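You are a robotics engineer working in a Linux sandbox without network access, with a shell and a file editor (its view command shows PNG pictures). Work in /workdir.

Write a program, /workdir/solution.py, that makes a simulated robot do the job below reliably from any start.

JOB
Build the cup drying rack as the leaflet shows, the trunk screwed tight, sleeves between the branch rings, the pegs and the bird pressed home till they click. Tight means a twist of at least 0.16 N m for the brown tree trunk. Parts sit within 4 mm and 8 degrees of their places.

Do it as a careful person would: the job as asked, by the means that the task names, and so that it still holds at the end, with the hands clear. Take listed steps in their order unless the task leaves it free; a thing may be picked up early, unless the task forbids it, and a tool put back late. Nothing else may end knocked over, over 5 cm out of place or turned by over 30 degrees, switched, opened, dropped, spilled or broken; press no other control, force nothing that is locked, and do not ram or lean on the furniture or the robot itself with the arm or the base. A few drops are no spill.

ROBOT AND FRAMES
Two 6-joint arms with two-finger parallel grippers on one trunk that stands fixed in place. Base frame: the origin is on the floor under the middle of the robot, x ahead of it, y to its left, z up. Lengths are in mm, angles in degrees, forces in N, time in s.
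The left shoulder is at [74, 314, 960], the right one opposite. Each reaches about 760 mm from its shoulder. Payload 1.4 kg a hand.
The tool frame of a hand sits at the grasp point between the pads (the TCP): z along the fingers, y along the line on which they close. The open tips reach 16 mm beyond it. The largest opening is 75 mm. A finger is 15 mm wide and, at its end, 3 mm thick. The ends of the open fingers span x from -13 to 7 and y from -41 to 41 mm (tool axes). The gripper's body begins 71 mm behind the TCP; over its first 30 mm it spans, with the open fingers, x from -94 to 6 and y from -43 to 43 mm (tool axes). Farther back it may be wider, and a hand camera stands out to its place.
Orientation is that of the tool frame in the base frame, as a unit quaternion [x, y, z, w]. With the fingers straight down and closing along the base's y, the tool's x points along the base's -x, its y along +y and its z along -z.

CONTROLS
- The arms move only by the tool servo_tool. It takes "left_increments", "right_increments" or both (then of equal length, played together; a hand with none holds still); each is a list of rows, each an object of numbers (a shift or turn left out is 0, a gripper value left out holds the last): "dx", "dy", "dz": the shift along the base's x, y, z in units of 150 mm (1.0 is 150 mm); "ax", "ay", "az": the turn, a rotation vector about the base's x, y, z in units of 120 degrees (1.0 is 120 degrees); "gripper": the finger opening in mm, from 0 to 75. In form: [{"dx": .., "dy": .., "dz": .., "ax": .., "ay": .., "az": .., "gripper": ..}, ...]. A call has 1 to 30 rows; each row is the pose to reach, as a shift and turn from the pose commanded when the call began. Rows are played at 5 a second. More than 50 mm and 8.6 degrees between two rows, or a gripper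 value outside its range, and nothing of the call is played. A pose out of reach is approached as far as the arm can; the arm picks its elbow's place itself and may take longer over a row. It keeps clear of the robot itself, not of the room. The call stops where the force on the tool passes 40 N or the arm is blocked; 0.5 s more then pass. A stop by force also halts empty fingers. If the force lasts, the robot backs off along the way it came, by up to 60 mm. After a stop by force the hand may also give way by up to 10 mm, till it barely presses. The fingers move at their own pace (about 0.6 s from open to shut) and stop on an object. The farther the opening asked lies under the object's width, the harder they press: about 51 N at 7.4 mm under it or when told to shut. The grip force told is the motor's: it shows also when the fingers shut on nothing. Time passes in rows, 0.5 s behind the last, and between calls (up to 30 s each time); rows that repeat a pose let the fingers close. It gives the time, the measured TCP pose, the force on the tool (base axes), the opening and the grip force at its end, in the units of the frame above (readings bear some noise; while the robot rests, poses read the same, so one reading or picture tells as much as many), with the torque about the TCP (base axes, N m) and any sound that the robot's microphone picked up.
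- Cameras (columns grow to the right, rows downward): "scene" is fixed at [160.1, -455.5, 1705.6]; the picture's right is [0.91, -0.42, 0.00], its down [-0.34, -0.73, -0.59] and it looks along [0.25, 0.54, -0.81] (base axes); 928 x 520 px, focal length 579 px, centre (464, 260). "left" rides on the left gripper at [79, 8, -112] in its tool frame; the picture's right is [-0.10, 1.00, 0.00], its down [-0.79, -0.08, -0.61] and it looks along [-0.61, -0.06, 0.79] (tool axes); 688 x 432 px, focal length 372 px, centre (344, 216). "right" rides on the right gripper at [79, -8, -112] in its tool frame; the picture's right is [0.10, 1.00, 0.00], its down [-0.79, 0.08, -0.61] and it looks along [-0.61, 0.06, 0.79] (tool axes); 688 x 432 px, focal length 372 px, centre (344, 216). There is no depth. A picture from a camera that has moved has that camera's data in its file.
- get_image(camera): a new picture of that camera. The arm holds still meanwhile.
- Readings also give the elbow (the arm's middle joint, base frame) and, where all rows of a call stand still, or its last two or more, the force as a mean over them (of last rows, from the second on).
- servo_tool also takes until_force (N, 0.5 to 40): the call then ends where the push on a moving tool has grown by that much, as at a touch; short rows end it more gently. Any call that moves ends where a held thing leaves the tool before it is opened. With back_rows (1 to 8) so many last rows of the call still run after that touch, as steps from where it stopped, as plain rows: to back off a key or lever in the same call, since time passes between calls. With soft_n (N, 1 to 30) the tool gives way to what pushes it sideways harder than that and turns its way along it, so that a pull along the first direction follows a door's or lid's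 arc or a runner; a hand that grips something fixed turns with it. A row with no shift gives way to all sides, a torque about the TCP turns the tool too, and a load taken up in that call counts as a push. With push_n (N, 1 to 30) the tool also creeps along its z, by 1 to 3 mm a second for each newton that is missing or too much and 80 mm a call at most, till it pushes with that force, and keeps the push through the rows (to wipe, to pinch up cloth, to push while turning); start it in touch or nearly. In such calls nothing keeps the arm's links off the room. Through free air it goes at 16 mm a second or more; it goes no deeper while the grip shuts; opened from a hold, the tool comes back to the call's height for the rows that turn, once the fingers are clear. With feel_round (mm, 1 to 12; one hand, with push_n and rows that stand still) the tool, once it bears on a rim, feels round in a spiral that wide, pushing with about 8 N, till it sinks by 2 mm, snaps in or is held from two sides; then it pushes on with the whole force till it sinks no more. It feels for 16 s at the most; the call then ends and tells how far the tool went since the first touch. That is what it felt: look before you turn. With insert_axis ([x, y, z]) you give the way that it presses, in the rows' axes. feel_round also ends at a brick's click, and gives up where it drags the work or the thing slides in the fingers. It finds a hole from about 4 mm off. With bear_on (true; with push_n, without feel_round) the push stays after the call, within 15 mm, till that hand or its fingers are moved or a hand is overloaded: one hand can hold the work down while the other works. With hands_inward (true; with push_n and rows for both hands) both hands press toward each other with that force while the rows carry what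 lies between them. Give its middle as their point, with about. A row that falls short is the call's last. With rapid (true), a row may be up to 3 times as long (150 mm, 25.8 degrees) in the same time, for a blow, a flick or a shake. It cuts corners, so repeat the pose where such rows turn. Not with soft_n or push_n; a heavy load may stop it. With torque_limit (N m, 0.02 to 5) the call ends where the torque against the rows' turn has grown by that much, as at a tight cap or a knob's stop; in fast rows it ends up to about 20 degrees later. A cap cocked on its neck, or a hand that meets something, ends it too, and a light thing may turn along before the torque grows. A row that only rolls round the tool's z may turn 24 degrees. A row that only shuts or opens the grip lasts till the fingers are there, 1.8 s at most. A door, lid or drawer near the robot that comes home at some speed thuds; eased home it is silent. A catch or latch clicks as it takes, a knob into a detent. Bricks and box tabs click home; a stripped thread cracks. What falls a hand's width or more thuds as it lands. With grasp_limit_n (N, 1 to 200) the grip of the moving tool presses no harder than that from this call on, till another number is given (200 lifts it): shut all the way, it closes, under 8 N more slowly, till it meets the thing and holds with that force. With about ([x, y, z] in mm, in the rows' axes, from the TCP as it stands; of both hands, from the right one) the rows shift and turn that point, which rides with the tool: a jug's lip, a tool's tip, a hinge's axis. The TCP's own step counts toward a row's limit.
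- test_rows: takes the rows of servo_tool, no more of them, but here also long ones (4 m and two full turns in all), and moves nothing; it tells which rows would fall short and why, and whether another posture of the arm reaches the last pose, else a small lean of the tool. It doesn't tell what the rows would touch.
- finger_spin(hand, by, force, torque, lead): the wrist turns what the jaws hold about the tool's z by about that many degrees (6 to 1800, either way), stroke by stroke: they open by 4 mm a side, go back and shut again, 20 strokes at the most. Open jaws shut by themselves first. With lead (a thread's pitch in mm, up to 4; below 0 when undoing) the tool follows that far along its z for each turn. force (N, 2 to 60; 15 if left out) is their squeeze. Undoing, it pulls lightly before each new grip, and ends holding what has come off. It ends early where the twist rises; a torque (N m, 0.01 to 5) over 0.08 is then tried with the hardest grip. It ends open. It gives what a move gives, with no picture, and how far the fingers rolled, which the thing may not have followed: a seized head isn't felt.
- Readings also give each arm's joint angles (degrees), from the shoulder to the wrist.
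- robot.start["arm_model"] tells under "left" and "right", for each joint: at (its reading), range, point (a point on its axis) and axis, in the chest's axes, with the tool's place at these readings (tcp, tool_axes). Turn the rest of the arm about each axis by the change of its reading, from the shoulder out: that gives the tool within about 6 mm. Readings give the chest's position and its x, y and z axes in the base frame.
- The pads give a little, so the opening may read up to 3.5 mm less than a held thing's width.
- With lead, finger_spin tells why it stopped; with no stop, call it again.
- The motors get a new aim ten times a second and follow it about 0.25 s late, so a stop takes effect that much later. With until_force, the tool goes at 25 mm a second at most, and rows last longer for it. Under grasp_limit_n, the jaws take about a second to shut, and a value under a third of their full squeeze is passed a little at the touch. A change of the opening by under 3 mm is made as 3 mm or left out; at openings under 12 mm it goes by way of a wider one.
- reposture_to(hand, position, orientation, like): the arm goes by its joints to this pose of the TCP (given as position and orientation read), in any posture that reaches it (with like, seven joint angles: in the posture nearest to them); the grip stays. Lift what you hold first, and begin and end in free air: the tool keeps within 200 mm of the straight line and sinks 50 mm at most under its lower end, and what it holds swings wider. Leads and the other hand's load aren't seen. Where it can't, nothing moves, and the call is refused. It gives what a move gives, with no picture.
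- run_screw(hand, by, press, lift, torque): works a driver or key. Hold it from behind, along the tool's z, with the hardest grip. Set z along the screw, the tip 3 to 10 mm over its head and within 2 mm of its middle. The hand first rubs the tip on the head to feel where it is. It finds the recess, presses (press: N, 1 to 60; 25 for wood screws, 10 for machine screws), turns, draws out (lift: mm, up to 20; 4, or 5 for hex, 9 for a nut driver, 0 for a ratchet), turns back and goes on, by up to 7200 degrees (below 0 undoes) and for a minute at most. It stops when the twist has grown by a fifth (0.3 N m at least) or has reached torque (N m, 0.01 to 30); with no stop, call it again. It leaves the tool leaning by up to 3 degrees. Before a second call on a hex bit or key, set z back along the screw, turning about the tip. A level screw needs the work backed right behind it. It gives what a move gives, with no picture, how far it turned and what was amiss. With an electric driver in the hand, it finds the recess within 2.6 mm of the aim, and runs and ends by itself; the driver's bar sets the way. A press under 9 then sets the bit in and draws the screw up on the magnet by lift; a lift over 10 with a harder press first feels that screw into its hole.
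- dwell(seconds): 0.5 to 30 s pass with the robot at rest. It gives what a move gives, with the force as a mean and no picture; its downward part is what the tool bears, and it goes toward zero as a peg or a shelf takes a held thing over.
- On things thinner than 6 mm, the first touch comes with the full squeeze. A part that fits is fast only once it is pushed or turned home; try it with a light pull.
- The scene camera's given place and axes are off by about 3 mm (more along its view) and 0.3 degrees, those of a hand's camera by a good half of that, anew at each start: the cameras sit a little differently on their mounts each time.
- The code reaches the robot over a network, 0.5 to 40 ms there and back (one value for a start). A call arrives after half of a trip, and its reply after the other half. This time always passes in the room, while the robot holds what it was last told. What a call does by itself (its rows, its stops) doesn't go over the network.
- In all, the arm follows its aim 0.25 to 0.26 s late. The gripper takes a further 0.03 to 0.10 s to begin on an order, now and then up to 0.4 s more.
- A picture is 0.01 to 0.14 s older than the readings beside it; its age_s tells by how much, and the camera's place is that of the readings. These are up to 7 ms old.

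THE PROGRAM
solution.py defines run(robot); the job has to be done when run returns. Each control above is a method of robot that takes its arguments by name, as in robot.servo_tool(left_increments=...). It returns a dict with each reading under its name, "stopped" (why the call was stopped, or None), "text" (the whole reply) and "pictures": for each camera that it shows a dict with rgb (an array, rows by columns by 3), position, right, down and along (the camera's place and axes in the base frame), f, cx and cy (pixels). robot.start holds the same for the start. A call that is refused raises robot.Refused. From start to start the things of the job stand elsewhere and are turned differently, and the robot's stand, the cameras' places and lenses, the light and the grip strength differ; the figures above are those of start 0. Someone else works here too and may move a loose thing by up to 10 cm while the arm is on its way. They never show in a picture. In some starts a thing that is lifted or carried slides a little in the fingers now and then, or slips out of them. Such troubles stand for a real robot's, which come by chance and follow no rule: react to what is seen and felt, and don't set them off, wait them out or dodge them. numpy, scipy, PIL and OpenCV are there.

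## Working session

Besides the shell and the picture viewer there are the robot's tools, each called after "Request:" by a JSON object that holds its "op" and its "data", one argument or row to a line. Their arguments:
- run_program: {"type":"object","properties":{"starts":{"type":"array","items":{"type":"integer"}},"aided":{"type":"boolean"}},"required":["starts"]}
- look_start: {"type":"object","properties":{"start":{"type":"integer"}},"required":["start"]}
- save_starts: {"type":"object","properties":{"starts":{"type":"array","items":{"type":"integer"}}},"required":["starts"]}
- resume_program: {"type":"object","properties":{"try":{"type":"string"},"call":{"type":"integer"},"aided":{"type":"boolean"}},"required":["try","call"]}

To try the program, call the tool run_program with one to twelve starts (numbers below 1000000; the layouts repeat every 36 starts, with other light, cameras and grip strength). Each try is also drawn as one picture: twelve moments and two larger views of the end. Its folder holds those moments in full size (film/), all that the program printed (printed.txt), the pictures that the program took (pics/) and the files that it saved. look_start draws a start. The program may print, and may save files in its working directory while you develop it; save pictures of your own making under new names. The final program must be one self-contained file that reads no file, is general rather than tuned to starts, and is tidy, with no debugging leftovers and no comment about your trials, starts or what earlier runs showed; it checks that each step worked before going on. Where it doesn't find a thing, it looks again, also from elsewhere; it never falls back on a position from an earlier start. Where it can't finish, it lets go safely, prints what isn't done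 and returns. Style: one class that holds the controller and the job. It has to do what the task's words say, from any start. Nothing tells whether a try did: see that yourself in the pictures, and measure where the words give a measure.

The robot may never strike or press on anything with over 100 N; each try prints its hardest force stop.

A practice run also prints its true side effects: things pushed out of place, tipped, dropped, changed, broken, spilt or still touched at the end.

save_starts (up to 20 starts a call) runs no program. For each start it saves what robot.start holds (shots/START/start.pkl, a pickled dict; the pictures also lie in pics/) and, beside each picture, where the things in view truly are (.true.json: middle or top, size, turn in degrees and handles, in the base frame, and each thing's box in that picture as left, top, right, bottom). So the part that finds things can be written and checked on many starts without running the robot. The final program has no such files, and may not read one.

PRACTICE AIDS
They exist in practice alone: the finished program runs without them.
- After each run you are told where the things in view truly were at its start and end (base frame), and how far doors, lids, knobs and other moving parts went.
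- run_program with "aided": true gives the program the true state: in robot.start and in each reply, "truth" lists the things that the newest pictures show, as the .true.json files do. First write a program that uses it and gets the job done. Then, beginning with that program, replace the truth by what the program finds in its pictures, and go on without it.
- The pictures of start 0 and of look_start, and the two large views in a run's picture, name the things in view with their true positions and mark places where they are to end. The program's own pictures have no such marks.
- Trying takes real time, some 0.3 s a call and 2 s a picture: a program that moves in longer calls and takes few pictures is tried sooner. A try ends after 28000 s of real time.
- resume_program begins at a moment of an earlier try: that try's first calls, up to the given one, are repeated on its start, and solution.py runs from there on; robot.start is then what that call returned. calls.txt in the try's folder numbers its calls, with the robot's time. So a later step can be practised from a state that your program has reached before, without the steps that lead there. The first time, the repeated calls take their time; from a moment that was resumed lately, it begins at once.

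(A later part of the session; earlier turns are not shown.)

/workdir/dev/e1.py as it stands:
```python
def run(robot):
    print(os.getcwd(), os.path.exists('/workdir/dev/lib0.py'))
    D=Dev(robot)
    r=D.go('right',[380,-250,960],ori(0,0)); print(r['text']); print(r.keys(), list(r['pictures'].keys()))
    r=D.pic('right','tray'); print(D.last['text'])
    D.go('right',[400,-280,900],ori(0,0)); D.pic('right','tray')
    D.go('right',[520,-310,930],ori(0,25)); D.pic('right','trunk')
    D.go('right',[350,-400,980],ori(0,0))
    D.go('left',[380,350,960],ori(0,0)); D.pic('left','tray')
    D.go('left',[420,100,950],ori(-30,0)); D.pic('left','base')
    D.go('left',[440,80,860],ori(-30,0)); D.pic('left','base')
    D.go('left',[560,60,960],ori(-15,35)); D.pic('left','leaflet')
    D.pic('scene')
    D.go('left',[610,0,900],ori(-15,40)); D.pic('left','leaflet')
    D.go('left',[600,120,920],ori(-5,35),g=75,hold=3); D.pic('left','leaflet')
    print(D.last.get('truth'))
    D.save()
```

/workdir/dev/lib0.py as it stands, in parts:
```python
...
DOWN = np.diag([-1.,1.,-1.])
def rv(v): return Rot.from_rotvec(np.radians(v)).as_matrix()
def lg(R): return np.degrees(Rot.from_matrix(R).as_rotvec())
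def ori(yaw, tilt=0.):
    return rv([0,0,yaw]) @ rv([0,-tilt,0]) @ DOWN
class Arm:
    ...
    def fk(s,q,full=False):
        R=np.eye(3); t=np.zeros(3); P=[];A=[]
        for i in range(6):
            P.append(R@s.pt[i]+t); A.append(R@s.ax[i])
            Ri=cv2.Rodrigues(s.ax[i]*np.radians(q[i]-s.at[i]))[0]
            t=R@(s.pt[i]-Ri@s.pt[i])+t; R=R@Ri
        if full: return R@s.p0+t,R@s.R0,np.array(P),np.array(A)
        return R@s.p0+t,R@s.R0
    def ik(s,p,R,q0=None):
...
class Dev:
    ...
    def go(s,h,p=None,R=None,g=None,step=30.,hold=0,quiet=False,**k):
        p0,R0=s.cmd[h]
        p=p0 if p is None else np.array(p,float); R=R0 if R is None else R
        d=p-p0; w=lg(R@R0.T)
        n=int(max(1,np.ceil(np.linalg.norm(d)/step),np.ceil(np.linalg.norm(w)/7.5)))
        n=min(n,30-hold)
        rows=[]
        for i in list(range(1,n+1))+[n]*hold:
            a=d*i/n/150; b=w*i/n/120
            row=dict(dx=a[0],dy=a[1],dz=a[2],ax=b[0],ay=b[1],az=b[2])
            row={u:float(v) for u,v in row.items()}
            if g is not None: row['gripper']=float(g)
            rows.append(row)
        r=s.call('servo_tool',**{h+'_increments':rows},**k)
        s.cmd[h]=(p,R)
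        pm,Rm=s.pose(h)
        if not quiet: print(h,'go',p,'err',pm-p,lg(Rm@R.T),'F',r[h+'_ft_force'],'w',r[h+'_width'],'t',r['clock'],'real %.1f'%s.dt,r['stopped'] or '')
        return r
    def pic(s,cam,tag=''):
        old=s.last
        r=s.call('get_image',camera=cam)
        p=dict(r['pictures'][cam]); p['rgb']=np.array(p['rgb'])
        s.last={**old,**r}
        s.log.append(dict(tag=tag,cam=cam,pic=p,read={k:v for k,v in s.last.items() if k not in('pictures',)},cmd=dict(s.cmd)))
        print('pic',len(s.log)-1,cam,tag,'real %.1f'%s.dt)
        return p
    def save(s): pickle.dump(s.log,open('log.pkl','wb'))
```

View /workdir/z.png

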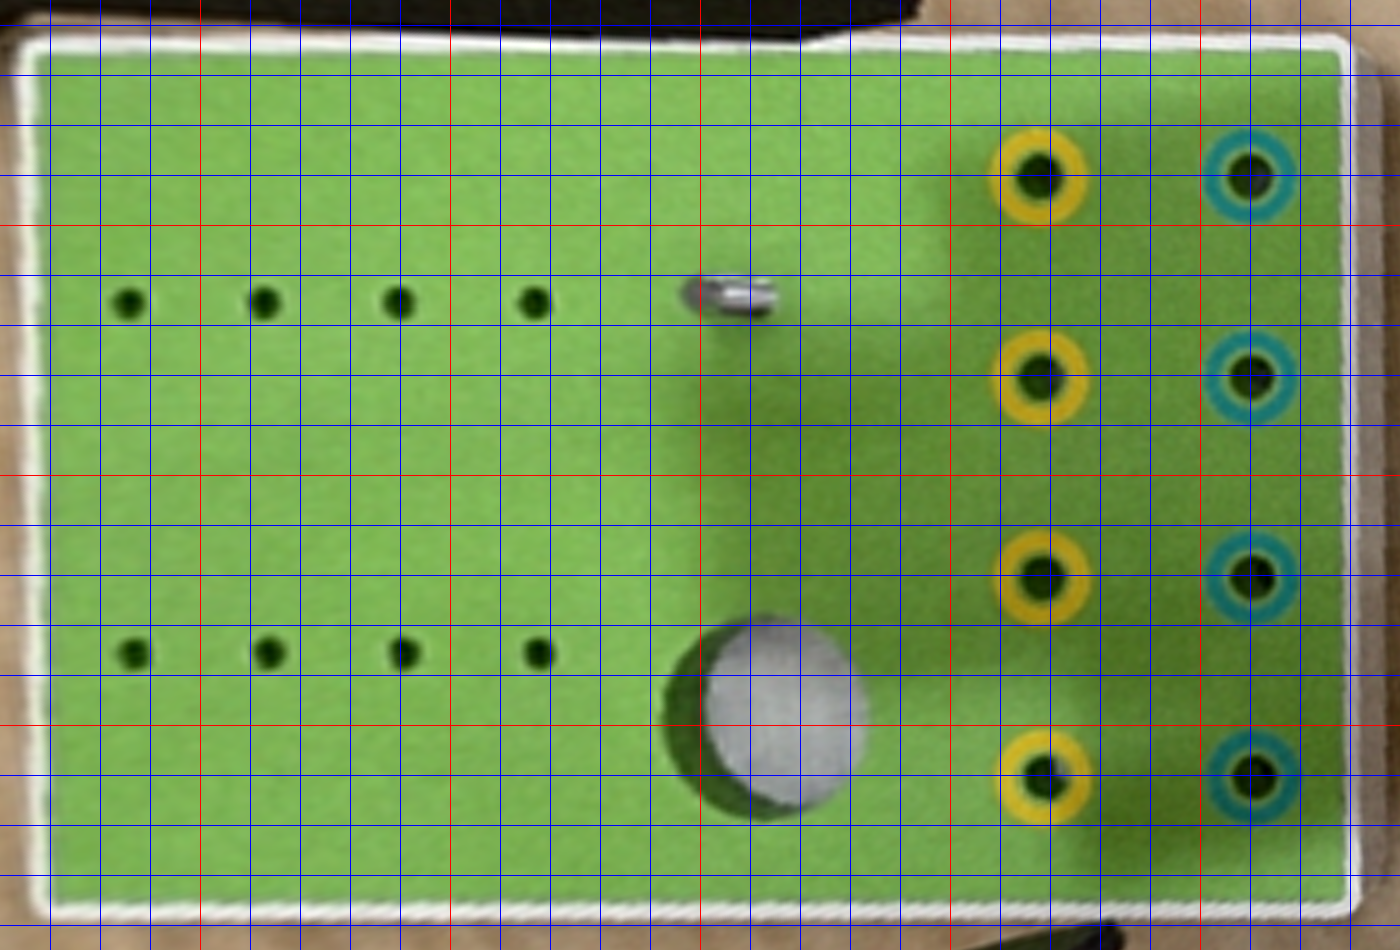

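```bash
cd /workdir; cat > dev/a2.py <<'E'
import sys; sys.path.insert(0,'/workdir/dev')
from lib0 import *
from scipy.optimize import least_squares
L=pickle.load(open('runs/005_start0/log.pkl','rb'))
def feats(im):
    f=cv2.GaussianBlur(im.astype('f4'),(0,0),0.7); r,g,b=f[...,0],f[...,1],f[...,2]
    return np.stack([(g-np.maximum(r,b))/(g+10), np.log(g+30)],-1)
def model(g):
    yx,tx,py1,py2,h0,hp,hy,sx,sy,sr,rr,hr,ex,ey=g
    P=[];N=[];C=[]
    def circ(x,y,r,n,ch,sg):
        a=np.arange(n)*2*np.pi/n; d=np.c_[np.cos(a),np.sin(a),0*a]
        P.append([x,y,0]+r*d); N.append(d*sg); C.append([ch]*n)
    for x in(yx,tx):
        for y in(-py2,-py1,py1,py2): circ(x,y,rr,20,0,1)
    for i in range(4):
        for y in(-hy,hy): circ(h0+i*hp,y,hr,12,1,1)
    circ(sx,sy,sr,40,2,1)
    for s in(-1,1):
        t=np.linspace(-120,120,40); P.append(np.c_[t,0*t+s*ey,0*t]); N.append(np.tile([0,-s,0],(40,1))); C.append([0]*40)
        t=np.linspace(-75,75,30); P.append(np.c_[0*t+s*ex,t,0*t]); N.append(np.tile([-s,0,0],(30,1))); C.append([0]*30)
    return np.vstack(P),np.vstack(N).astype(float),np.concatenate(C)
def proj(p,x,P):
    Q=P@cv2.Rodrigues(x[:3])[0].T+x[3:]
    return Q[:,:2]/Q[:,2:]*p['f']+[p['cx']-.5,p['cy']-.5]
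def search(p,F,x,g,rng):
    P,N,C=model(g); u=proj(p,x,P); T=np.cross([0,0,1],N)
    t=proj(p,x,P+T*.1)-u; n=np.c_[t[:,1],-t[:,0]]; n/=np.linalg.norm(n,axis=1)[:,None]
    n*=np.sign(((proj(p,x,P+N*.1)-u)*n).sum(1))[:,None]
    s=np.arange(-rng-1,rng+1.01,.5); S=(u[:,None]+s[None,:,None]*n[:,None]).astype('f4')
    V=cv2.remap(F,S[...,0],S[...,1],cv2.INTER_LINEAR); G=V[:,4:]-V[:,:-4]; s=s[2:-2]
    G=np.where(C[:,None]==0,G[...,0]/.12,np.where(C[:,None]==1,G[...,1]/.25,np.maximum(G[...,0]/.12,G[...,1]/.25)))
    k=G[:,1:-1].argmax(1)+1; i=np.arange(len(k)); a,b,c=G[i,k-1],G[i,k],G[i,k+1]
    d=s[k]+.25*(a-c)/np.minimum(a-2*b+c,-1e-6)
    ok=(b>1)&(b>=a)&(b>=c)&(u[:,0]>3)&(u[:,0]<684)&(u[:,1]>3)&(u[:,1]<428)&(V[:,-1,1]>np.log(85))
    return ok,u+d[:,None]*n,n
def fit(p,F,x,g):
    for rng in(6,4,3,2,2):
        ok,u,n=search(p,F,x,g,rng); P=model(g)[0]
        r=least_squares(lambda x:((proj(p,x,P[ok])-u[ok])*n[ok]).sum(1),x,loss='cauchy',f_scale=rng/5,x_scale=[.003]*3+[1]*3); x=r.x
    return x,ok,u,n,r.fun
g=np.array([70,112,20,60,-112,27,35,15,-48,20.7,10,3.3,130,85.])
Rb=rv([0,0,145]); tb=np.array([470,69,765.])
def init(p,F):
    Rc=np.array([p['right'],p['down'],p['along']]); Rc=Rot.from_matrix(Rc).as_matrix()
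    best=None
    gm=cv2.GaussianBlur((F[...,0]>.15).astype('f4'),(0,0),2)
    P,N,C=model(g); k=C==0; Pi=P[k]+3*N[k]; Po=P[k]-3*N[k]
    for a in np.arange(-6,6.1,.75):
      for b in np.arange(-6,6.1,.75):
        for c in (-3,0,3):
          for dz in(-10,0,10):
            R=rv([a,b,c])@Rc; x=np.r_[cv2.Rodrigues(R@Rb)[0].ravel(),R@(tb-p['position']+[0,0,dz])]
            ui=proj(p,x,Pi).astype('f4'); uo=proj(p,x,Po).astype('f4')
            sc=(cv2.remap(gm,ui[None,:,0],ui[None,:,1],1)-cv2.remap(gm,uo[None,:,0],uo[None,:,1],1)).sum()
            if best is None or sc>best[0]: best=(sc,x)
    return best[1]
if __name__=='__main__':
    res={}
    for i,l in enumerate(L):
        if l['tag'] not in('base','step','fingers'): continue
        p=l['pic']; F=feats(p['rgb']); x=init(p,F)
        for _ in range(2): x,ok,u,n,f=fit(p,F,x,g)
        res[i]=(x,ok,u,n); 
        R=cv2.Rodrigues(x[:3])[0]; Rw=Rb@R.T; pw=tb-Rw@x[3:]
        Rc=np.array([p['right'],p['down'],p['along']]).T
        print(i,l['cam'],ok.sum(),(abs(f)<.7).sum(),'%.2f'%np.median(abs(f)),'dpos',pw-p['position'],'drot',lg(Rw@Rc.T))
    ids=[i for i in res if L[i]['tag']!='step' and i<45]
    def fun(v):
        gg=v[:14].copy(); P=model(gg)[0]; o=[[(gg[3]-60)*100]]
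        for j,i in enumerate(ids):
            x,ok,u,n=res[i]; o.append(((proj(L[i]['pic'],v[14+6*j:20+6*j],P[ok])-u[ok])*n[ok]).sum(1))
        return np.concatenate(o)
    r=least_squares(fun,np.r_[g,np.concatenate([res[i][0] for i in ids])],loss='cauchy',f_scale=.4,x_scale='jac')
    print(r.x[:14],np.median(abs(r.fun)))
    pickle.dump(res,open('dev/res5.pkl','wb'))
E
time python3 dev/a2.py
```

```text
0 left 433 338 0.29 dpos [ 1.75  3.47 -1.37] drot [-0.26 -1.28 -2.84]
1 left 409 313 0.32 dpos [ 0.82  3.62 -0.94] drot [-0.39 -1.18 -2.8 ]
2 left 321 244 0.37 dpos [-0.23  2.37 -3.49] drot [-0.75 -1.59 -3.15]
3 left 325 225 0.34 dpos [ 5.77 -0.09 -3.14] drot [-1.11 -0.43 -3.02]
4 left 352 253 0.41 dpos [ 2.99 -5.46 -1.44] drot [-0.23 -0.79 -2.5 ]
5 left 285 234 0.30 dpos [-6.83  2.1  -3.46] drot [-0.44 -1.75 -3.12]
6 left 282 233 0.32 dpos [ 2.1   2.89 -2.01] drot [-0.45 -1.19 -2.7 ]
7 left 341 263 0.35 dpos [ 3.48  3.28 -1.8 ] drot [-0.52 -0.75 -2.9 ]
8 left 350 257 0.40 dpos [ 3.19  2.39 -2.8 ] drot [-0.7  -1.   -2.88]
9 left 347 254 0.45 dpos [ 3.02  2.04 -3.02] drot [-0.68 -1.04 -2.83]
10 left 316 230 0.36 dpos [ 3.94  2.63 -2.02] drot [-0.82 -0.72 -2.87]
11 left 326 238 0.41 dpos [ 3.43  2.54 -2.59] drot [-0.76 -0.84 -2.82]
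12 left 321 238 0.39 dpos [ 3.09  2.34 -2.23] drot [-0.74 -0.81 -2.89]
13 left 326 238 0.40 dpos [ 1.94  1.57 -2.28] drot [-0.6  -0.88 -3.09]
14 left 316 238 0.36 dpos [ 2.18  1.87 -1.77] drot [-0.58 -0.84 -3.11]
15 left 330 242 0.38 dpos [ 1.82  2.18 -1.1 ] drot [-0.44 -0.85 -3.11]
16 left 365 271 0.41 dpos [ 0.91  1.53 -2.11] drot [-0.24 -1.15 -3.07]
17 left 372 272 0.44 dpos [ 0.47  1.22 -2.2 ] drot [-0.11 -1.19 -3.03]
18 left 376 274 0.42 dpos [ 0.76  1.58 -1.7 ] drot [-0.17 -1.13 -3.05]
19 left 373 279 0.36 dpos [ 1.27  1.65 -1.61] drot [-0.17 -1.17 -3.05]
20 left 325 245 0.36 dpos [ 0.92  2.35 -1.94] drot [-0.11 -1.38 -2.91]
21 left 319 247 0.32 dpos [ 1.03  2.77 -1.38] drot [-0.22 -1.29 -3.04]
22 left 306 239 0.34 dpos [ 1.42  2.74 -1.5 ] drot [-0.22 -1.31 -3.12]
23 left 299 244 0.32 dpos [ 1.17  2.19 -1.67] drot [-0.14 -1.34 -3.08]
24 left 313 231 0.33 dpos [ 1.9   1.73 -1.68] drot [-0.08 -1.26 -3.1 ]
25 left 308 232 0.35 dpos [ 3.24  2.99 -2.09] drot [-0.17 -1.26 -2.81]
26 left 309 242 0.34 dpos [ 2.36  3.6  -2.1 ] drot [-0.49 -1.15 -2.83]
27 left 332 237 0.37 dpos [ 2.79  3.15 -2.75] drot [-0.63 -1.2  -2.9 ]
28 left 344 257 0.38 dpos [ 3.64  2.8  -2.9 ] drot [-0.64 -1.03 -2.85]
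33 right 362 293 0.29 dpos [-6.05  2.88 -8.2 ] drot [ 2.   -2.9   2.18]
34 right 353 277 0.32 dpos [-5.89  4.31 -9.36] drot [ 2.12 -2.91  1.96]
35 right 374 276 0.40 dpos [-6.07  1.15 -6.14] drot [ 1.48 -2.44  2.19]
44 right 377 301 0.29 dpos [-5.91  2.49 -6.84] drot [ 1.58 -3.1   2.12]
45 right 365 287 0.31 dpos [-5.67  2.31 -6.44] drot [ 1.58 -3.02  2.12]
46 right 347 262 0.24 dpos [-5.75  1.86 -6.39] drot [ 1.63 -3.03  2.14]
47 right 332 248 0.28 dpos [-6.06  1.88 -6.4 ] drot [ 1.63 -3.07  2.16]
48 right 323 243 0.23 dpos [-5.91  1.67 -6.04] drot [ 1.63 -3.02  2.15]
49 right 296 217 0.24 dpos [-5.76  1.76 -6.9 ] drot [ 1.65 -3.02  2.19]
[  70.12  111.77   19.98   60.   -112.12   27.05   35.07   14.13  -47.96   20.41    9.58    2.85  130.06   84.95] 0.15088487694516278
real	0m12.005s
user	0m13.317s
sys	0m0.132s
```

```bash
cd /workdir && python3 - <<'E'
s=open('dev/lib0.py').read()
s=s.replace("        s.cmd[h]=(p,R)\n","        s.cmd[h]=(p,R)\n        x=[l for l in r['text'].split('\\n') if not l.startswith(('clock','left_','right_','chest','left joints','right joints'))]\n        if x: print('   TEXT',x)\n")
open('dev/lib0.py','w').write(s)
E
cat > dev/e3.py <<'E'
def run(robot):
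    D=Dev(robot)
    D.go('left',[330,250,1000],ori(-30,0),hold=2)
    D.go('left',[330,200,1000],ori(-90,35),hold=2)
    D.go('right',[330,-60,960],ori(0,0),hold=2,step=40)
    for yaw in (0,45,90,-45,-90):
        for g in (75,20):
            D.go('right',[330,-60,960],ori(yaw,0),hold=3,g=g); D.pic('left',f'{yaw} {g}'); D.pic('scene',f'{yaw} {g}')
    D.go('left',[300,400,1000],ori(0,0),hold=2,step=40)
    D.go('right',[330,-60,900],ori(0,0),hold=2)
    for g in (75,60,45,30,20,12,0):
        D.go('right',g=g,hold=3); D.pic('right',f'{g}')
    D.go('right',[340,0,930],ori(20,0),hold=3,g=75)
    D.go('right',[400,20,880],ori(50,-5),hold=3)
    D.save()
E
cat dev/lib0.py dev/e3.py > solution.py
```

```text
(no output)
```

Request:
{"op": "run_program", "data": {
  "starts": [4],
  "aided": true
}}

```text
start 4: the program ran to its end; ended at 49 s after 51 calls; force stops 0; side effects: none; picture: runs/006_start4/film.png
truly, at the start (base frame, mm): green rack base middle [360.0, 2.0, 763.0], turned -2.0 degrees; white plate hoop middle [309.0, 336.0, 784.0], turned -98.0 degrees; white plate hoop middle [304.0, 297.0, 784.0], turned -98.0 degrees; white plate hoop middle [298.0, 257.0, 784.0], turned -98.0 degrees; white plate hoop middle [292.0, 217.0, 784.0], turned -98.0 degrees; blue spoon holder middle [278.0, -214.0, 775.0], turned 80.0 degrees; large green branch ring middle [469.0, -283.0, 762.0], turned 178.0 degrees; brown trunk sleeve middle [306.0, -326.0, 759.0], turned 80.0 degrees; medium orange branch ring middle [368.0, -241.0, 762.0], turned 80.0 degrees; brown trunk sleeve middle [296.0, -380.0, 759.0], turned 80.0 degrees; small pink branch ring middle [370.0, -363.0, 762.0], turned 80.0 degrees; short yellow peg middle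 [430.0, 333.0, 780.0], turned 82.0 degrees; short yellow peg middle [423.0, 284.0, 780.0], turned 82.0 degrees; short yellow peg middle [416.0, 235.0, 780.0], turned 82.0 degrees; short yellow peg middle [408.0, 185.0, 780.0], turned 82.0 degrees; tall teal peg middle [480.0, 326.0, 803.0], turned 82.0 degrees
truly, at the end (base frame, mm): green rack base middle [360.0, 2.0, 763.0], turned -2.0 degrees; white plate hoop middle [309.0, 336.0, 784.0], turned -98.0 degrees; white plate hoop middle [304.0, 297.0, 784.0], turned -98.0 degrees; white plate hoop middle [298.0, 257.0, 784.0], turned -98.0 degrees; white plate hoop middle [292.0, 217.0, 784.0], turned -98.0 degrees; blue spoon holder middle [278.0, -214.0, 775.0], turned 80.0 degrees; large green branch ring middle [469.0, -283.0, 762.0], turned 178.0 degrees; brown trunk sleeve middle [306.0, -326.0, 759.0], turned 80.0 degrees; medium orange branch ring middle [368.0, -241.0, 762.0], turned 80.0 degrees; brown trunk sleeve middle [296.0, -380.0, 759.0], turned 80.0 degrees; small pink branch ring middle [370.0, -363.0, 762.0], turned 80.0 degrees; short yellow peg middle [430.0, 333.0, 780.0], turned 82.0 degrees; short yellow peg middle [423.0, 284.0, 780.0], turned 82.0 degrees; short yellow peg middle [416.0, 235.0, 780.0], turned 82.0 degrees; short yellow peg middle [408.0, 185.0, 780.0], turned 82.0 degrees; tall teal peg middle [480.0, 326.0, 803.0], turned 82.0 degrees
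-1.13] F [2.4, 3.4, 1.1] w 20.2 t 18.7 real 0.7 
pic 10 left 90 20 real 0.6
pic 11 scene 90 20 real 0.7
right go [330. -60. 960.] err [-2.4  0.8 -5.8] [-0.81  1.33  1.31] F [2.2, 2.4, 0.3] w 74.6 t 23.4 real 2.2 
pic 12 left -45 75 real 0.6
pic 13 scene -45 75 real 0.8
right go [330. -60. 960.] err [-2.2  0.8 -5.8] [-0.81  1.33  0.95] F [2.7, 2.0, 0.1] w 20.2 t 25.2 real 0.8 
pic 14 left -45 20 real 0.6
pic 15 scene -45 20 real 0.8
   TEXT ['right hand out of reach, approached as far as the arm can: row 6 (row 6: joint 6 at its end (1 is at the shoulder); short by 1.0 mm and 8.0 degrees)']
right go [330. -60. 960.] err [-0.9 -1.4 -5.3] [-0.73  1.38  8.76] F [4.4, 2.6, 1.5] w 74.8 t 27.0 real 0.9 
pic 16 left -90 75 real 0.6
pic 17 scene -90 75 real 0.8
right go [330. -60. 960.] err [ 0.2 -1.2 -5.4] [-0.73  1.22  8.27] F [3.6, 2.2, 0.9] w 20.2 t 28.6 real 1.1 
pic 18 left -90 20 real 0.6
pic 19 scene -90 20 real 0.8
left go [ 300.  400. 1000.] err [ 0.8 -5.5 -2.5] [-0.8  -1.15 -1.49] F [-3.5, -1.8, -3.4] w 75.0 t 32.2 real 1.7 
right go [330. -60. 900.] err [-5.3 -5.9  4.7] [-0.46  0.8   6.07] F [-4.1, -3.4, -1.4] w 20.2 t 35.5 real 1.6 
right go [330. -60. 900.] err [-5.2 -6.1  4.4] [-0.46  0.92  6.65] F [-4.2, -3.7, -0.5] w 75.0 t 37.2 real 1.1 
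pic 20 right 75 real 0.6
right go [330. -60. 900.] err [-5.1 -5.9  4.3] [-0.46  0.8   6.65] F [-4.0, -3.9, -1.3] w 60.0 t 38.8 real 0.7 
pic 21 right 60 real 0.6
right go [330. -60. 900.] err [-5.  -5.7  4.3] [-0.46  0.8   6.65] F [-4.7, -4.5, -1.6] w 45.1 t 40.3 real 0.7 
pic 22 right 45 real 0.5
right go [330. -60. 900.] err [-4.8 -5.6  4.3] [-0.46  0.8   6.65] F [-4.9, -4.5, -1.2] w 29.9 t 41.9 real 0.7 
pic 23 right 30 real 0.8
right go [330. -60. 900.] err [-4.5 -5.6  4.3] [-0.46  0.8   6.65] F [-4.0, -2.9, -1.0] w 20.1 t 43.4 real 0.7 
pic 24 right 20 real 0.5
right go [330. -60. 900.] err [-4.4 -5.4  4.3] [-0.46  0.8   6.65] F [-2.7, -3.1, -0.2] w 12.1 t 45.0 real 0.9 
pic 25 right 12 real 0.6
right go [330. -60. 900.] err [-4.3 -5.3  4.3] [-0.34  0.69  6.65] F [-4.2, -3.0, -0.3] w 0.0 t 46.5 real 0.8 
pic 26 right 0 real 0.6
right go [340.   0. 930.] err [ 1.7 -2.4  3.8] [ 0.84 -0.78  6.35] F [-5.7, -5.5, -2.4] w 75.0 t 48.3 real 1.0 
   TEXT ['right hand out of reach, approached as far as the arm can: row 3 (row 3: joint 4 at its end (1 is at the shoulder); short by 6.0 mm and 2.0 degrees)']
right go [400.  20. 880.] err [-28.5  -9.6  26.9] [ 2.84 -2.7  -8.52] F [-7.8, -7.3, -1.9] w 75.0 t 49.4 real 1.2
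```

```bash
cd /workdir; python3 - <<'E'
import sys; sys.path.insert(0,'/workdir/dev')
from lib0 import *
L=pickle.load(open('runs/006_start4/log.pkl','rb'))
ims=[]
for i in (0,2,8,10,16,18):
    l=L[i]; p=l['pic']; im=cv2.resize(np.ascontiguousarray(p['rgb'][:,:,::-1]),None,fx=1,fy=1)
    im=(255*(im/255.)**0.55).astype('u1')[::-1,::-1].copy(); cv2.putText(im,f"{i} {l['tag']}",(5,18),0,0.55,(0,0,255),2); ims.append(im)
top=np.vstack([np.hstack(ims[:3]),np.hstack(ims[3:])])
ims=[]
for i in (1,3,9,11,17,19):
    l=L[i]; p=l['pic']; im=np.ascontiguousarray(p['rgb'][0:260,300:560,::-1]); im=cv2.resize((255*(im/255.)**0.55).astype('u1'),(344,344),interpolation=cv2.INTER_CUBIC); ims.append(im)
cv2.imwrite('z.png',np.vstack([top,np.hstack(ims)]))
E
```

```text
(no output)
```

View /workdir/z.png

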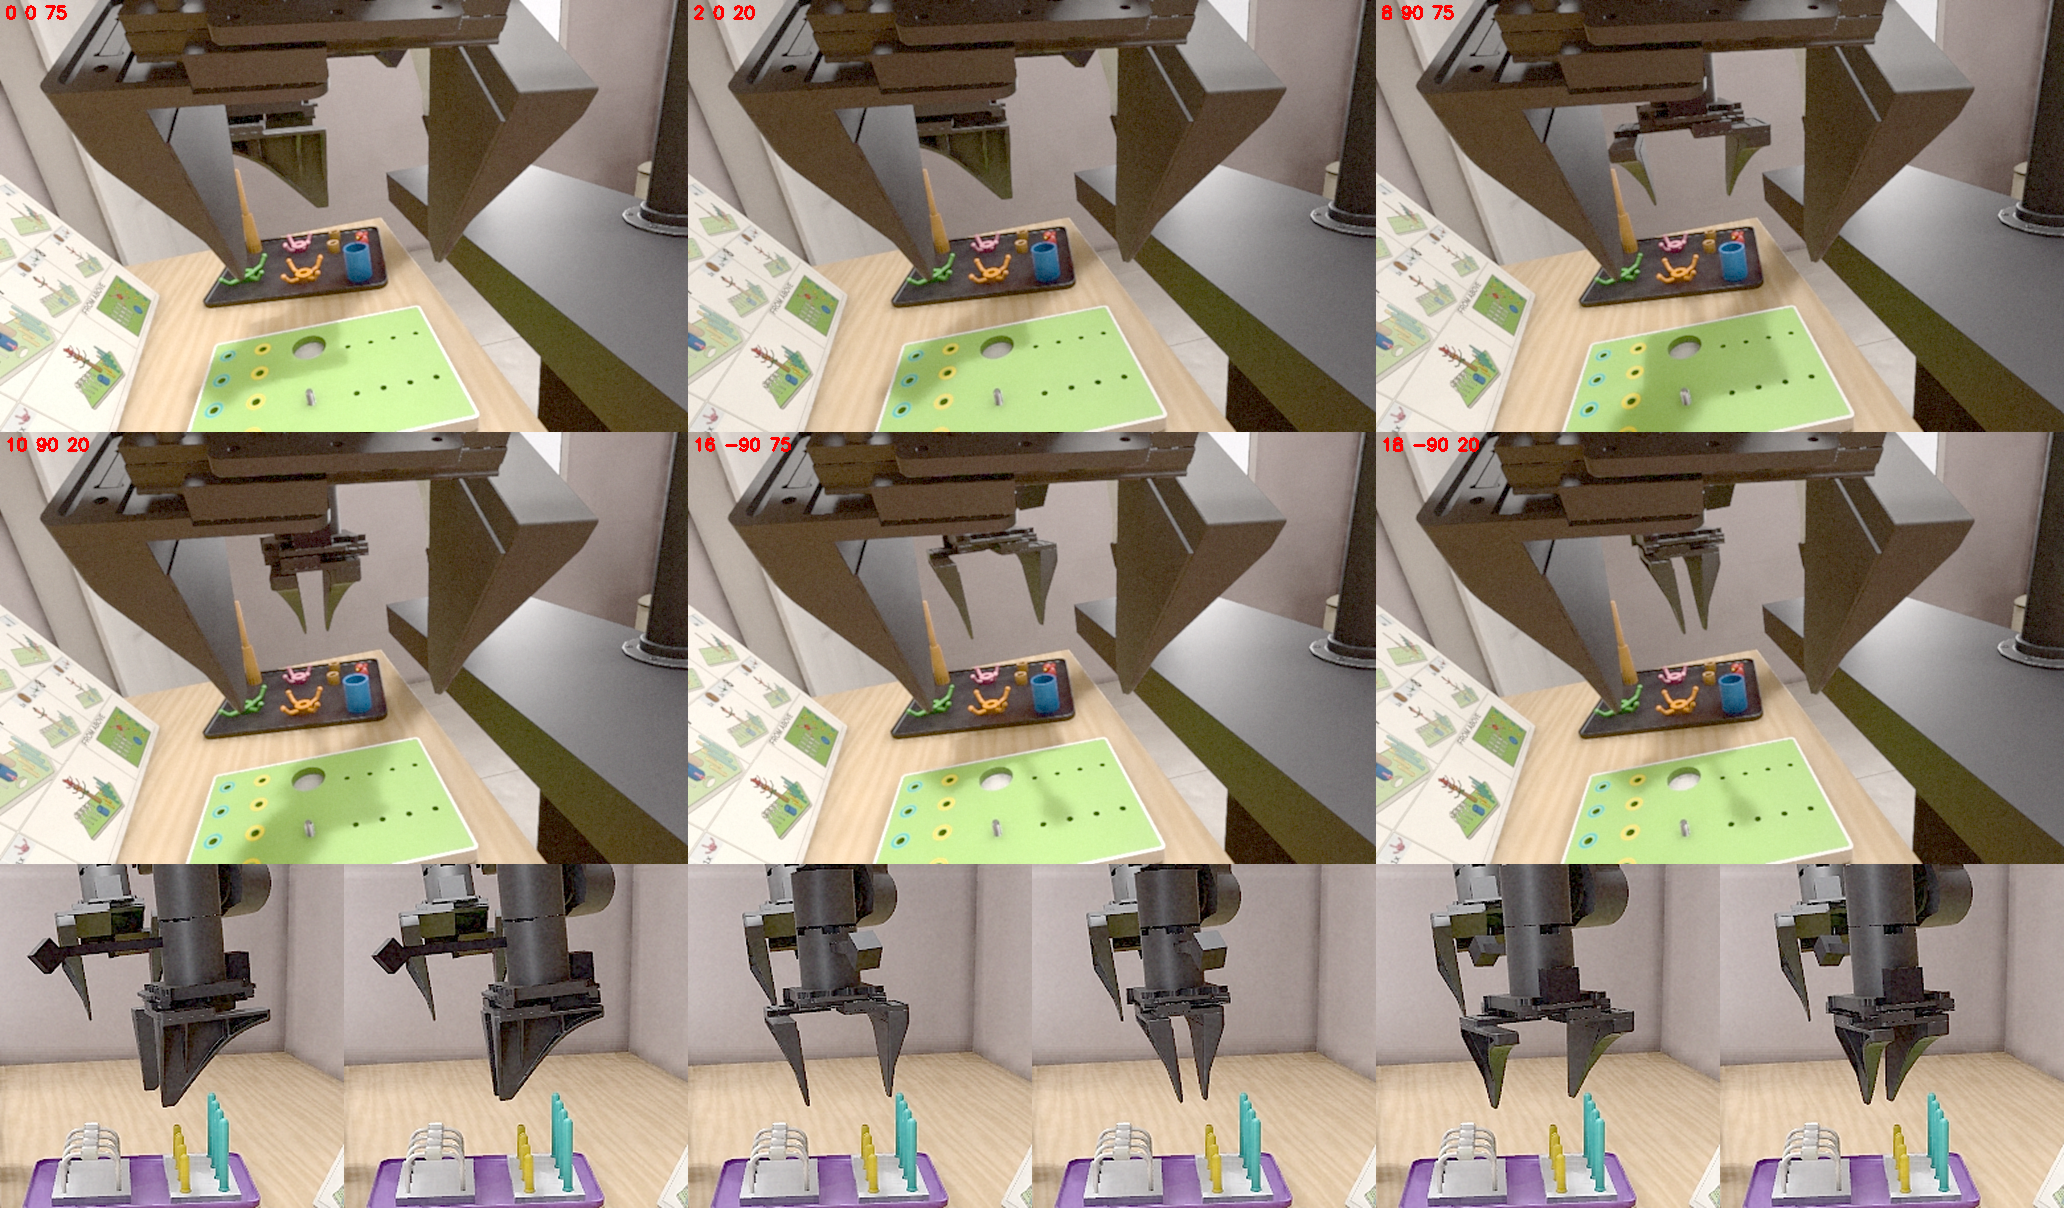

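```bash
cd /workdir; python3 - <<'E'
import sys; sys.path.insert(0,'/workdir/dev')
from lib0 import *
L=pickle.load(open('runs/006_start4/log.pkl','rb'))
def rect(i,plane,off,S=3):
    l=L[i]; p=l['pic']; r=l['read']; t=np.array(r['right_position']); R=Rot.from_quat(r['right_orientation']).as_matrix()
    a,z=np.meshgrid(np.arange(-120*S,120*S)/S,np.arange(-190*S,40*S)/S)
    P=np.stack([a,0*a+off,z] if plane=='x' else [0*a+off,a,z],-1)@R.T+t-p['position']
    d=P@p['along']; u=P@p['right']/d*p['f']+p['cx']-.5; v=P@p['down']/d*p['f']+p['cy']-.5
    o=cv2.remap((255*(p['rgb']/255.)**.5).astype('u1'),u.astype('f4'),v.astype('f4'),cv2.INTER_CUBIC)[:,:,::-1].copy()
    for x in range(-120,120,20): cv2.line(o,((x+120)*S,0),((x+120)*S,2000),(255,0,0) if x else (0,0,255),1)
    for x in range(-180,40,20): cv2.line(o,(0,(x+190)*S),(2000,(x+190)*S),(255,0,0) if x else (0,0,255),1)
    return o
top=np.hstack([rect(1,'x',-40),rect(9,'y',5),rect(11,'y',5)])
ims=[cv2.resize((255*(L[i]['pic']['rgb'][130:,:,::-1]/255.)**.6).astype('u1'),(720,316)) for i in (20,23,26)]
cv2.imwrite('z.png',np.vstack([top,np.hstack(ims)]))
for i in (20,23,26):
    l=L[i]; p=l['pic']; r=l['read']; t=np.array(r['right_position']); R=Rot.from_quat(r['right_orientation']).as_matrix()
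    print(R.T@(p['position']-t), [np.round(R.T@p[k],4).tolist() for k in('right','down','along')])
E
```

```text
[  78.46   -8.38 -113.07] [[0.0963, 0.9953, 0.0017], [-0.786, 0.0771, -0.6134], [-0.6106, 0.0577, 0.7898]]
[  78.45   -8.47 -113.22] [[0.097, 0.9953, 0.0009], [-0.7866, 0.0772, -0.6126], [-0.6098, 0.0588, 0.7904]]
[  78.84   -8.49 -113.39] [[0.0977, 0.9951, 0.0018], [-0.787, 0.0784, -0.612], [-0.6092, 0.0584, 0.7909]]
```

View /workdir/z.png

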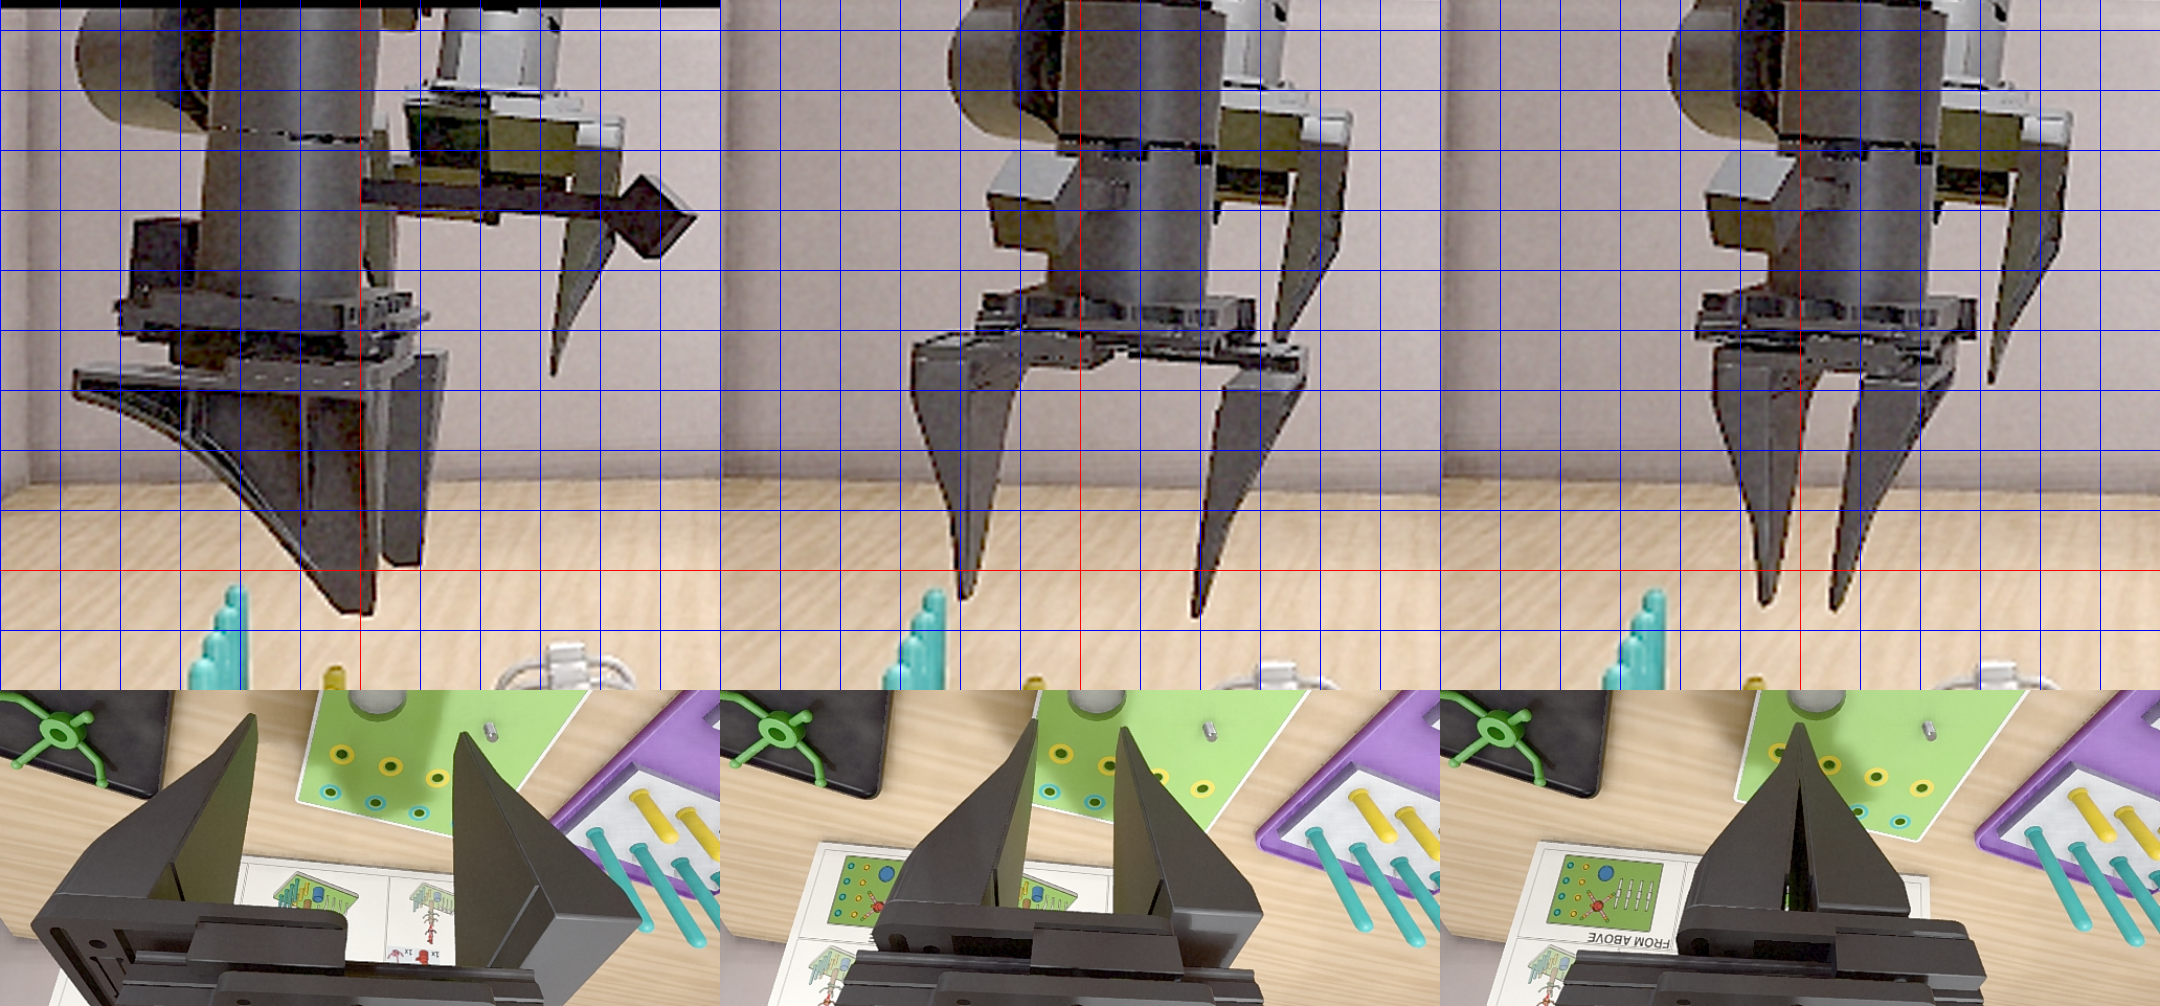

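```bash
cd /workdir; cat > dev/a3.py <<'E'
import sys; sys.path.insert(0,'/workdir/dev')
from lib0 import *
from scipy.optimize import least_squares
for s in (0,7):
  d=pickle.load(open(f'shots/{s}/start.pkl','rb'))
  for h in('left','right'):
    A=Arm(d['arm_model'][h]); p,R,P,X=A.fk(np.array([0,0,90,90,90,0.]),True); print(h,P.tolist() if 0 else np.round(P,1).tolist(),np.round(p,1),lg(R@DOWN))
d=pickle.load(open('shots/0/start.pkl','rb'))
L=pickle.load(open('runs/005_start0/log.pkl','rb')); res=pickle.load(open('dev/res5.pkl','rb'))
A=Arm(d['arm_model']['left'])
E=[];T=[]
for i in range(0,33):
    l=L[i]; r=l['read']; q=np.array(r['left_joint angles'])[[0,1,3,4,5,6]]
    qc,_=A.ik(*l['cmd']['left'],q); p,R,P,X=A.fk(q,True)
    J=np.vstack([np.cross(X,p-P).T/1000,X.T]); T.append(J.T@np.r_[r['left_ft_force'],r['left_moment']]); E.append(np.radians(q-qc))
E=np.array(E);T=np.array(T)
for j in range(6):
    c=np.polyfit(E[:,j],T[:,j],1); print(j,'kp,off',c,np.std(T[:,j]-np.polyval(c,E[:,j])))
Rb=rv([0,0,145]); tb=np.array([470,69,765.])
for h in('left','right'):
    A=Arm(d['arm_model'][h]); obs=[]
    for i,(x,ok,u,n) in res.items():
        l=L[i]
        if l['cam']!=h: continue
        r=l['read']; p=l['pic']; Rc=Rot.from_matrix(np.array([p['right'],p['down'],p['along']]).T).as_matrix()
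        t=np.array(r[h+'_position']); R=Rot.from_quat(r[h+'_orientation']).as_matrix()
        q,_=A.ik(t,R,np.array(r[h+'_joint angles'])[[0,1,3,4,5,6]]); qc,_=A.ik(*l['cmd'][h],q)
        Rm=cv2.Rodrigues(x[:3])[0]; Rw=Rb@Rm.T; pw=tb-Rw@x[3:]
        obs.append((q,R.T@Rc,R.T@(p['position']-t),Rw,pw,np.clip((qc-q+[0,.4,0,0,0,0])/[.3,1.3,.6,1.1,1,.6],-1,1)))
    def fun(v,bl):
        o=[]
        for q,Rtc,ptc,Rw,pw,sl in obs:
            p,R=A.fk(q+v[:6]+bl*v[9:15]*sl); o.append(np.r_[p+R@(ptc+v[6:9])-pw,lg(R@Rtc@Rw.T)*5])
        return np.r_[np.concatenate(o),v[:6]/2,v[6:9]/1.5,v[9:]/.5]
    for bl in(0,1):
        r=least_squares(fun,np.zeros(15),args=(bl,)); f=r.fun[:-15].reshape(-1,6); print(h,r.x,'rms',f.std(0)/[1,1,1,5,5,5])
E
python3 dev/a3.py
```

```text
left [[60.0, 300.0, 919.1], [80.0, 299.9, 960.0], [80.0, 300.0, 1224.0], [325.0, 300.0, 1284.1], [364.5, 300.0, 1210.1], [325.0, 300.0, 1174.7]] [ 281.   300.  1043.7] [ 0.   -0.01  0.  ]
right [[60.0, -300.0, 919.1], [80.0, -299.9, 960.0], [80.0, -300.0, 1224.0], [325.0, -299.9, 1284.0], [364.5, -300.0, 1210.0], [325.0, -300.0, 1174.7]] [ 281.  -300.  1043.8] [-0.   -0.01 -0.01]
left [[60.0, 300.0, 919.1], [80.0, 300.0, 960.0], [80.0, 300.0, 1224.0], [324.9, 299.9, 1284.0], [364.5, 299.9, 1210.0], [325.0, 300.0, 1174.7]] [ 281.   300.  1043.7] [ 0.   -0.   -0.01]
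right [[60.0, -300.0, 919.1], [80.0, -300.0, 960.0], [80.0, -300.0, 1224.0], [325.0, -300.0, 1284.0], [364.5, -300.0, 1210.0], [324.9, -300.0, 1174.7]] [ 281.  -299.9 1043.7] [ 0.   -0.   -0.01]
0 kp,off [23.63 -0.04] 0.23794112703834103
1 kp,off [-17.46   0.3 ] 0.5122523070207068
2 kp,off [98.46  0.15] 0.8475310451462111
3 kp,off [32.08 -0.21] 1.1854487027250538
4 kp,off [-0.05  0.01] 0.11024306738494012
5 kp,off [ 0.32 -0.  ] 0.09420273210664228
left [ 0.54 -0.38  0.61 -1.4   0.32 -2.41 -0.57  0.45 -0.31  0.    0.    0.    0.    0.    0.  ] rms [1.12 0.71 0.8  0.21 0.2  0.15]
left [ 0.52 -0.33  0.59 -1.48  0.33 -2.42 -0.42  0.51 -0.65 -0.17 -0.09 -0.03 -0.16 -0.23 -0.06] rms [0.77 0.66 0.53 0.12 0.14 0.07]
right [ 1.19 -1.43  2.07 -3.95  0.7  -1.01  2.97 -0.01  1.29  0.    0.    0.    0.    0.    0.  ] rms [1.11 1.21 1.63 0.15 0.16 0.08]
right [ 1.24 -1.25  1.85 -3.73  0.64 -0.98  3.33 -0.18  1.    0.09 -0.08 -0.12 -0.22 -0.1   0.06] rms [0.97 1.23 1.61 0.11 0.16 0.1 ]
```

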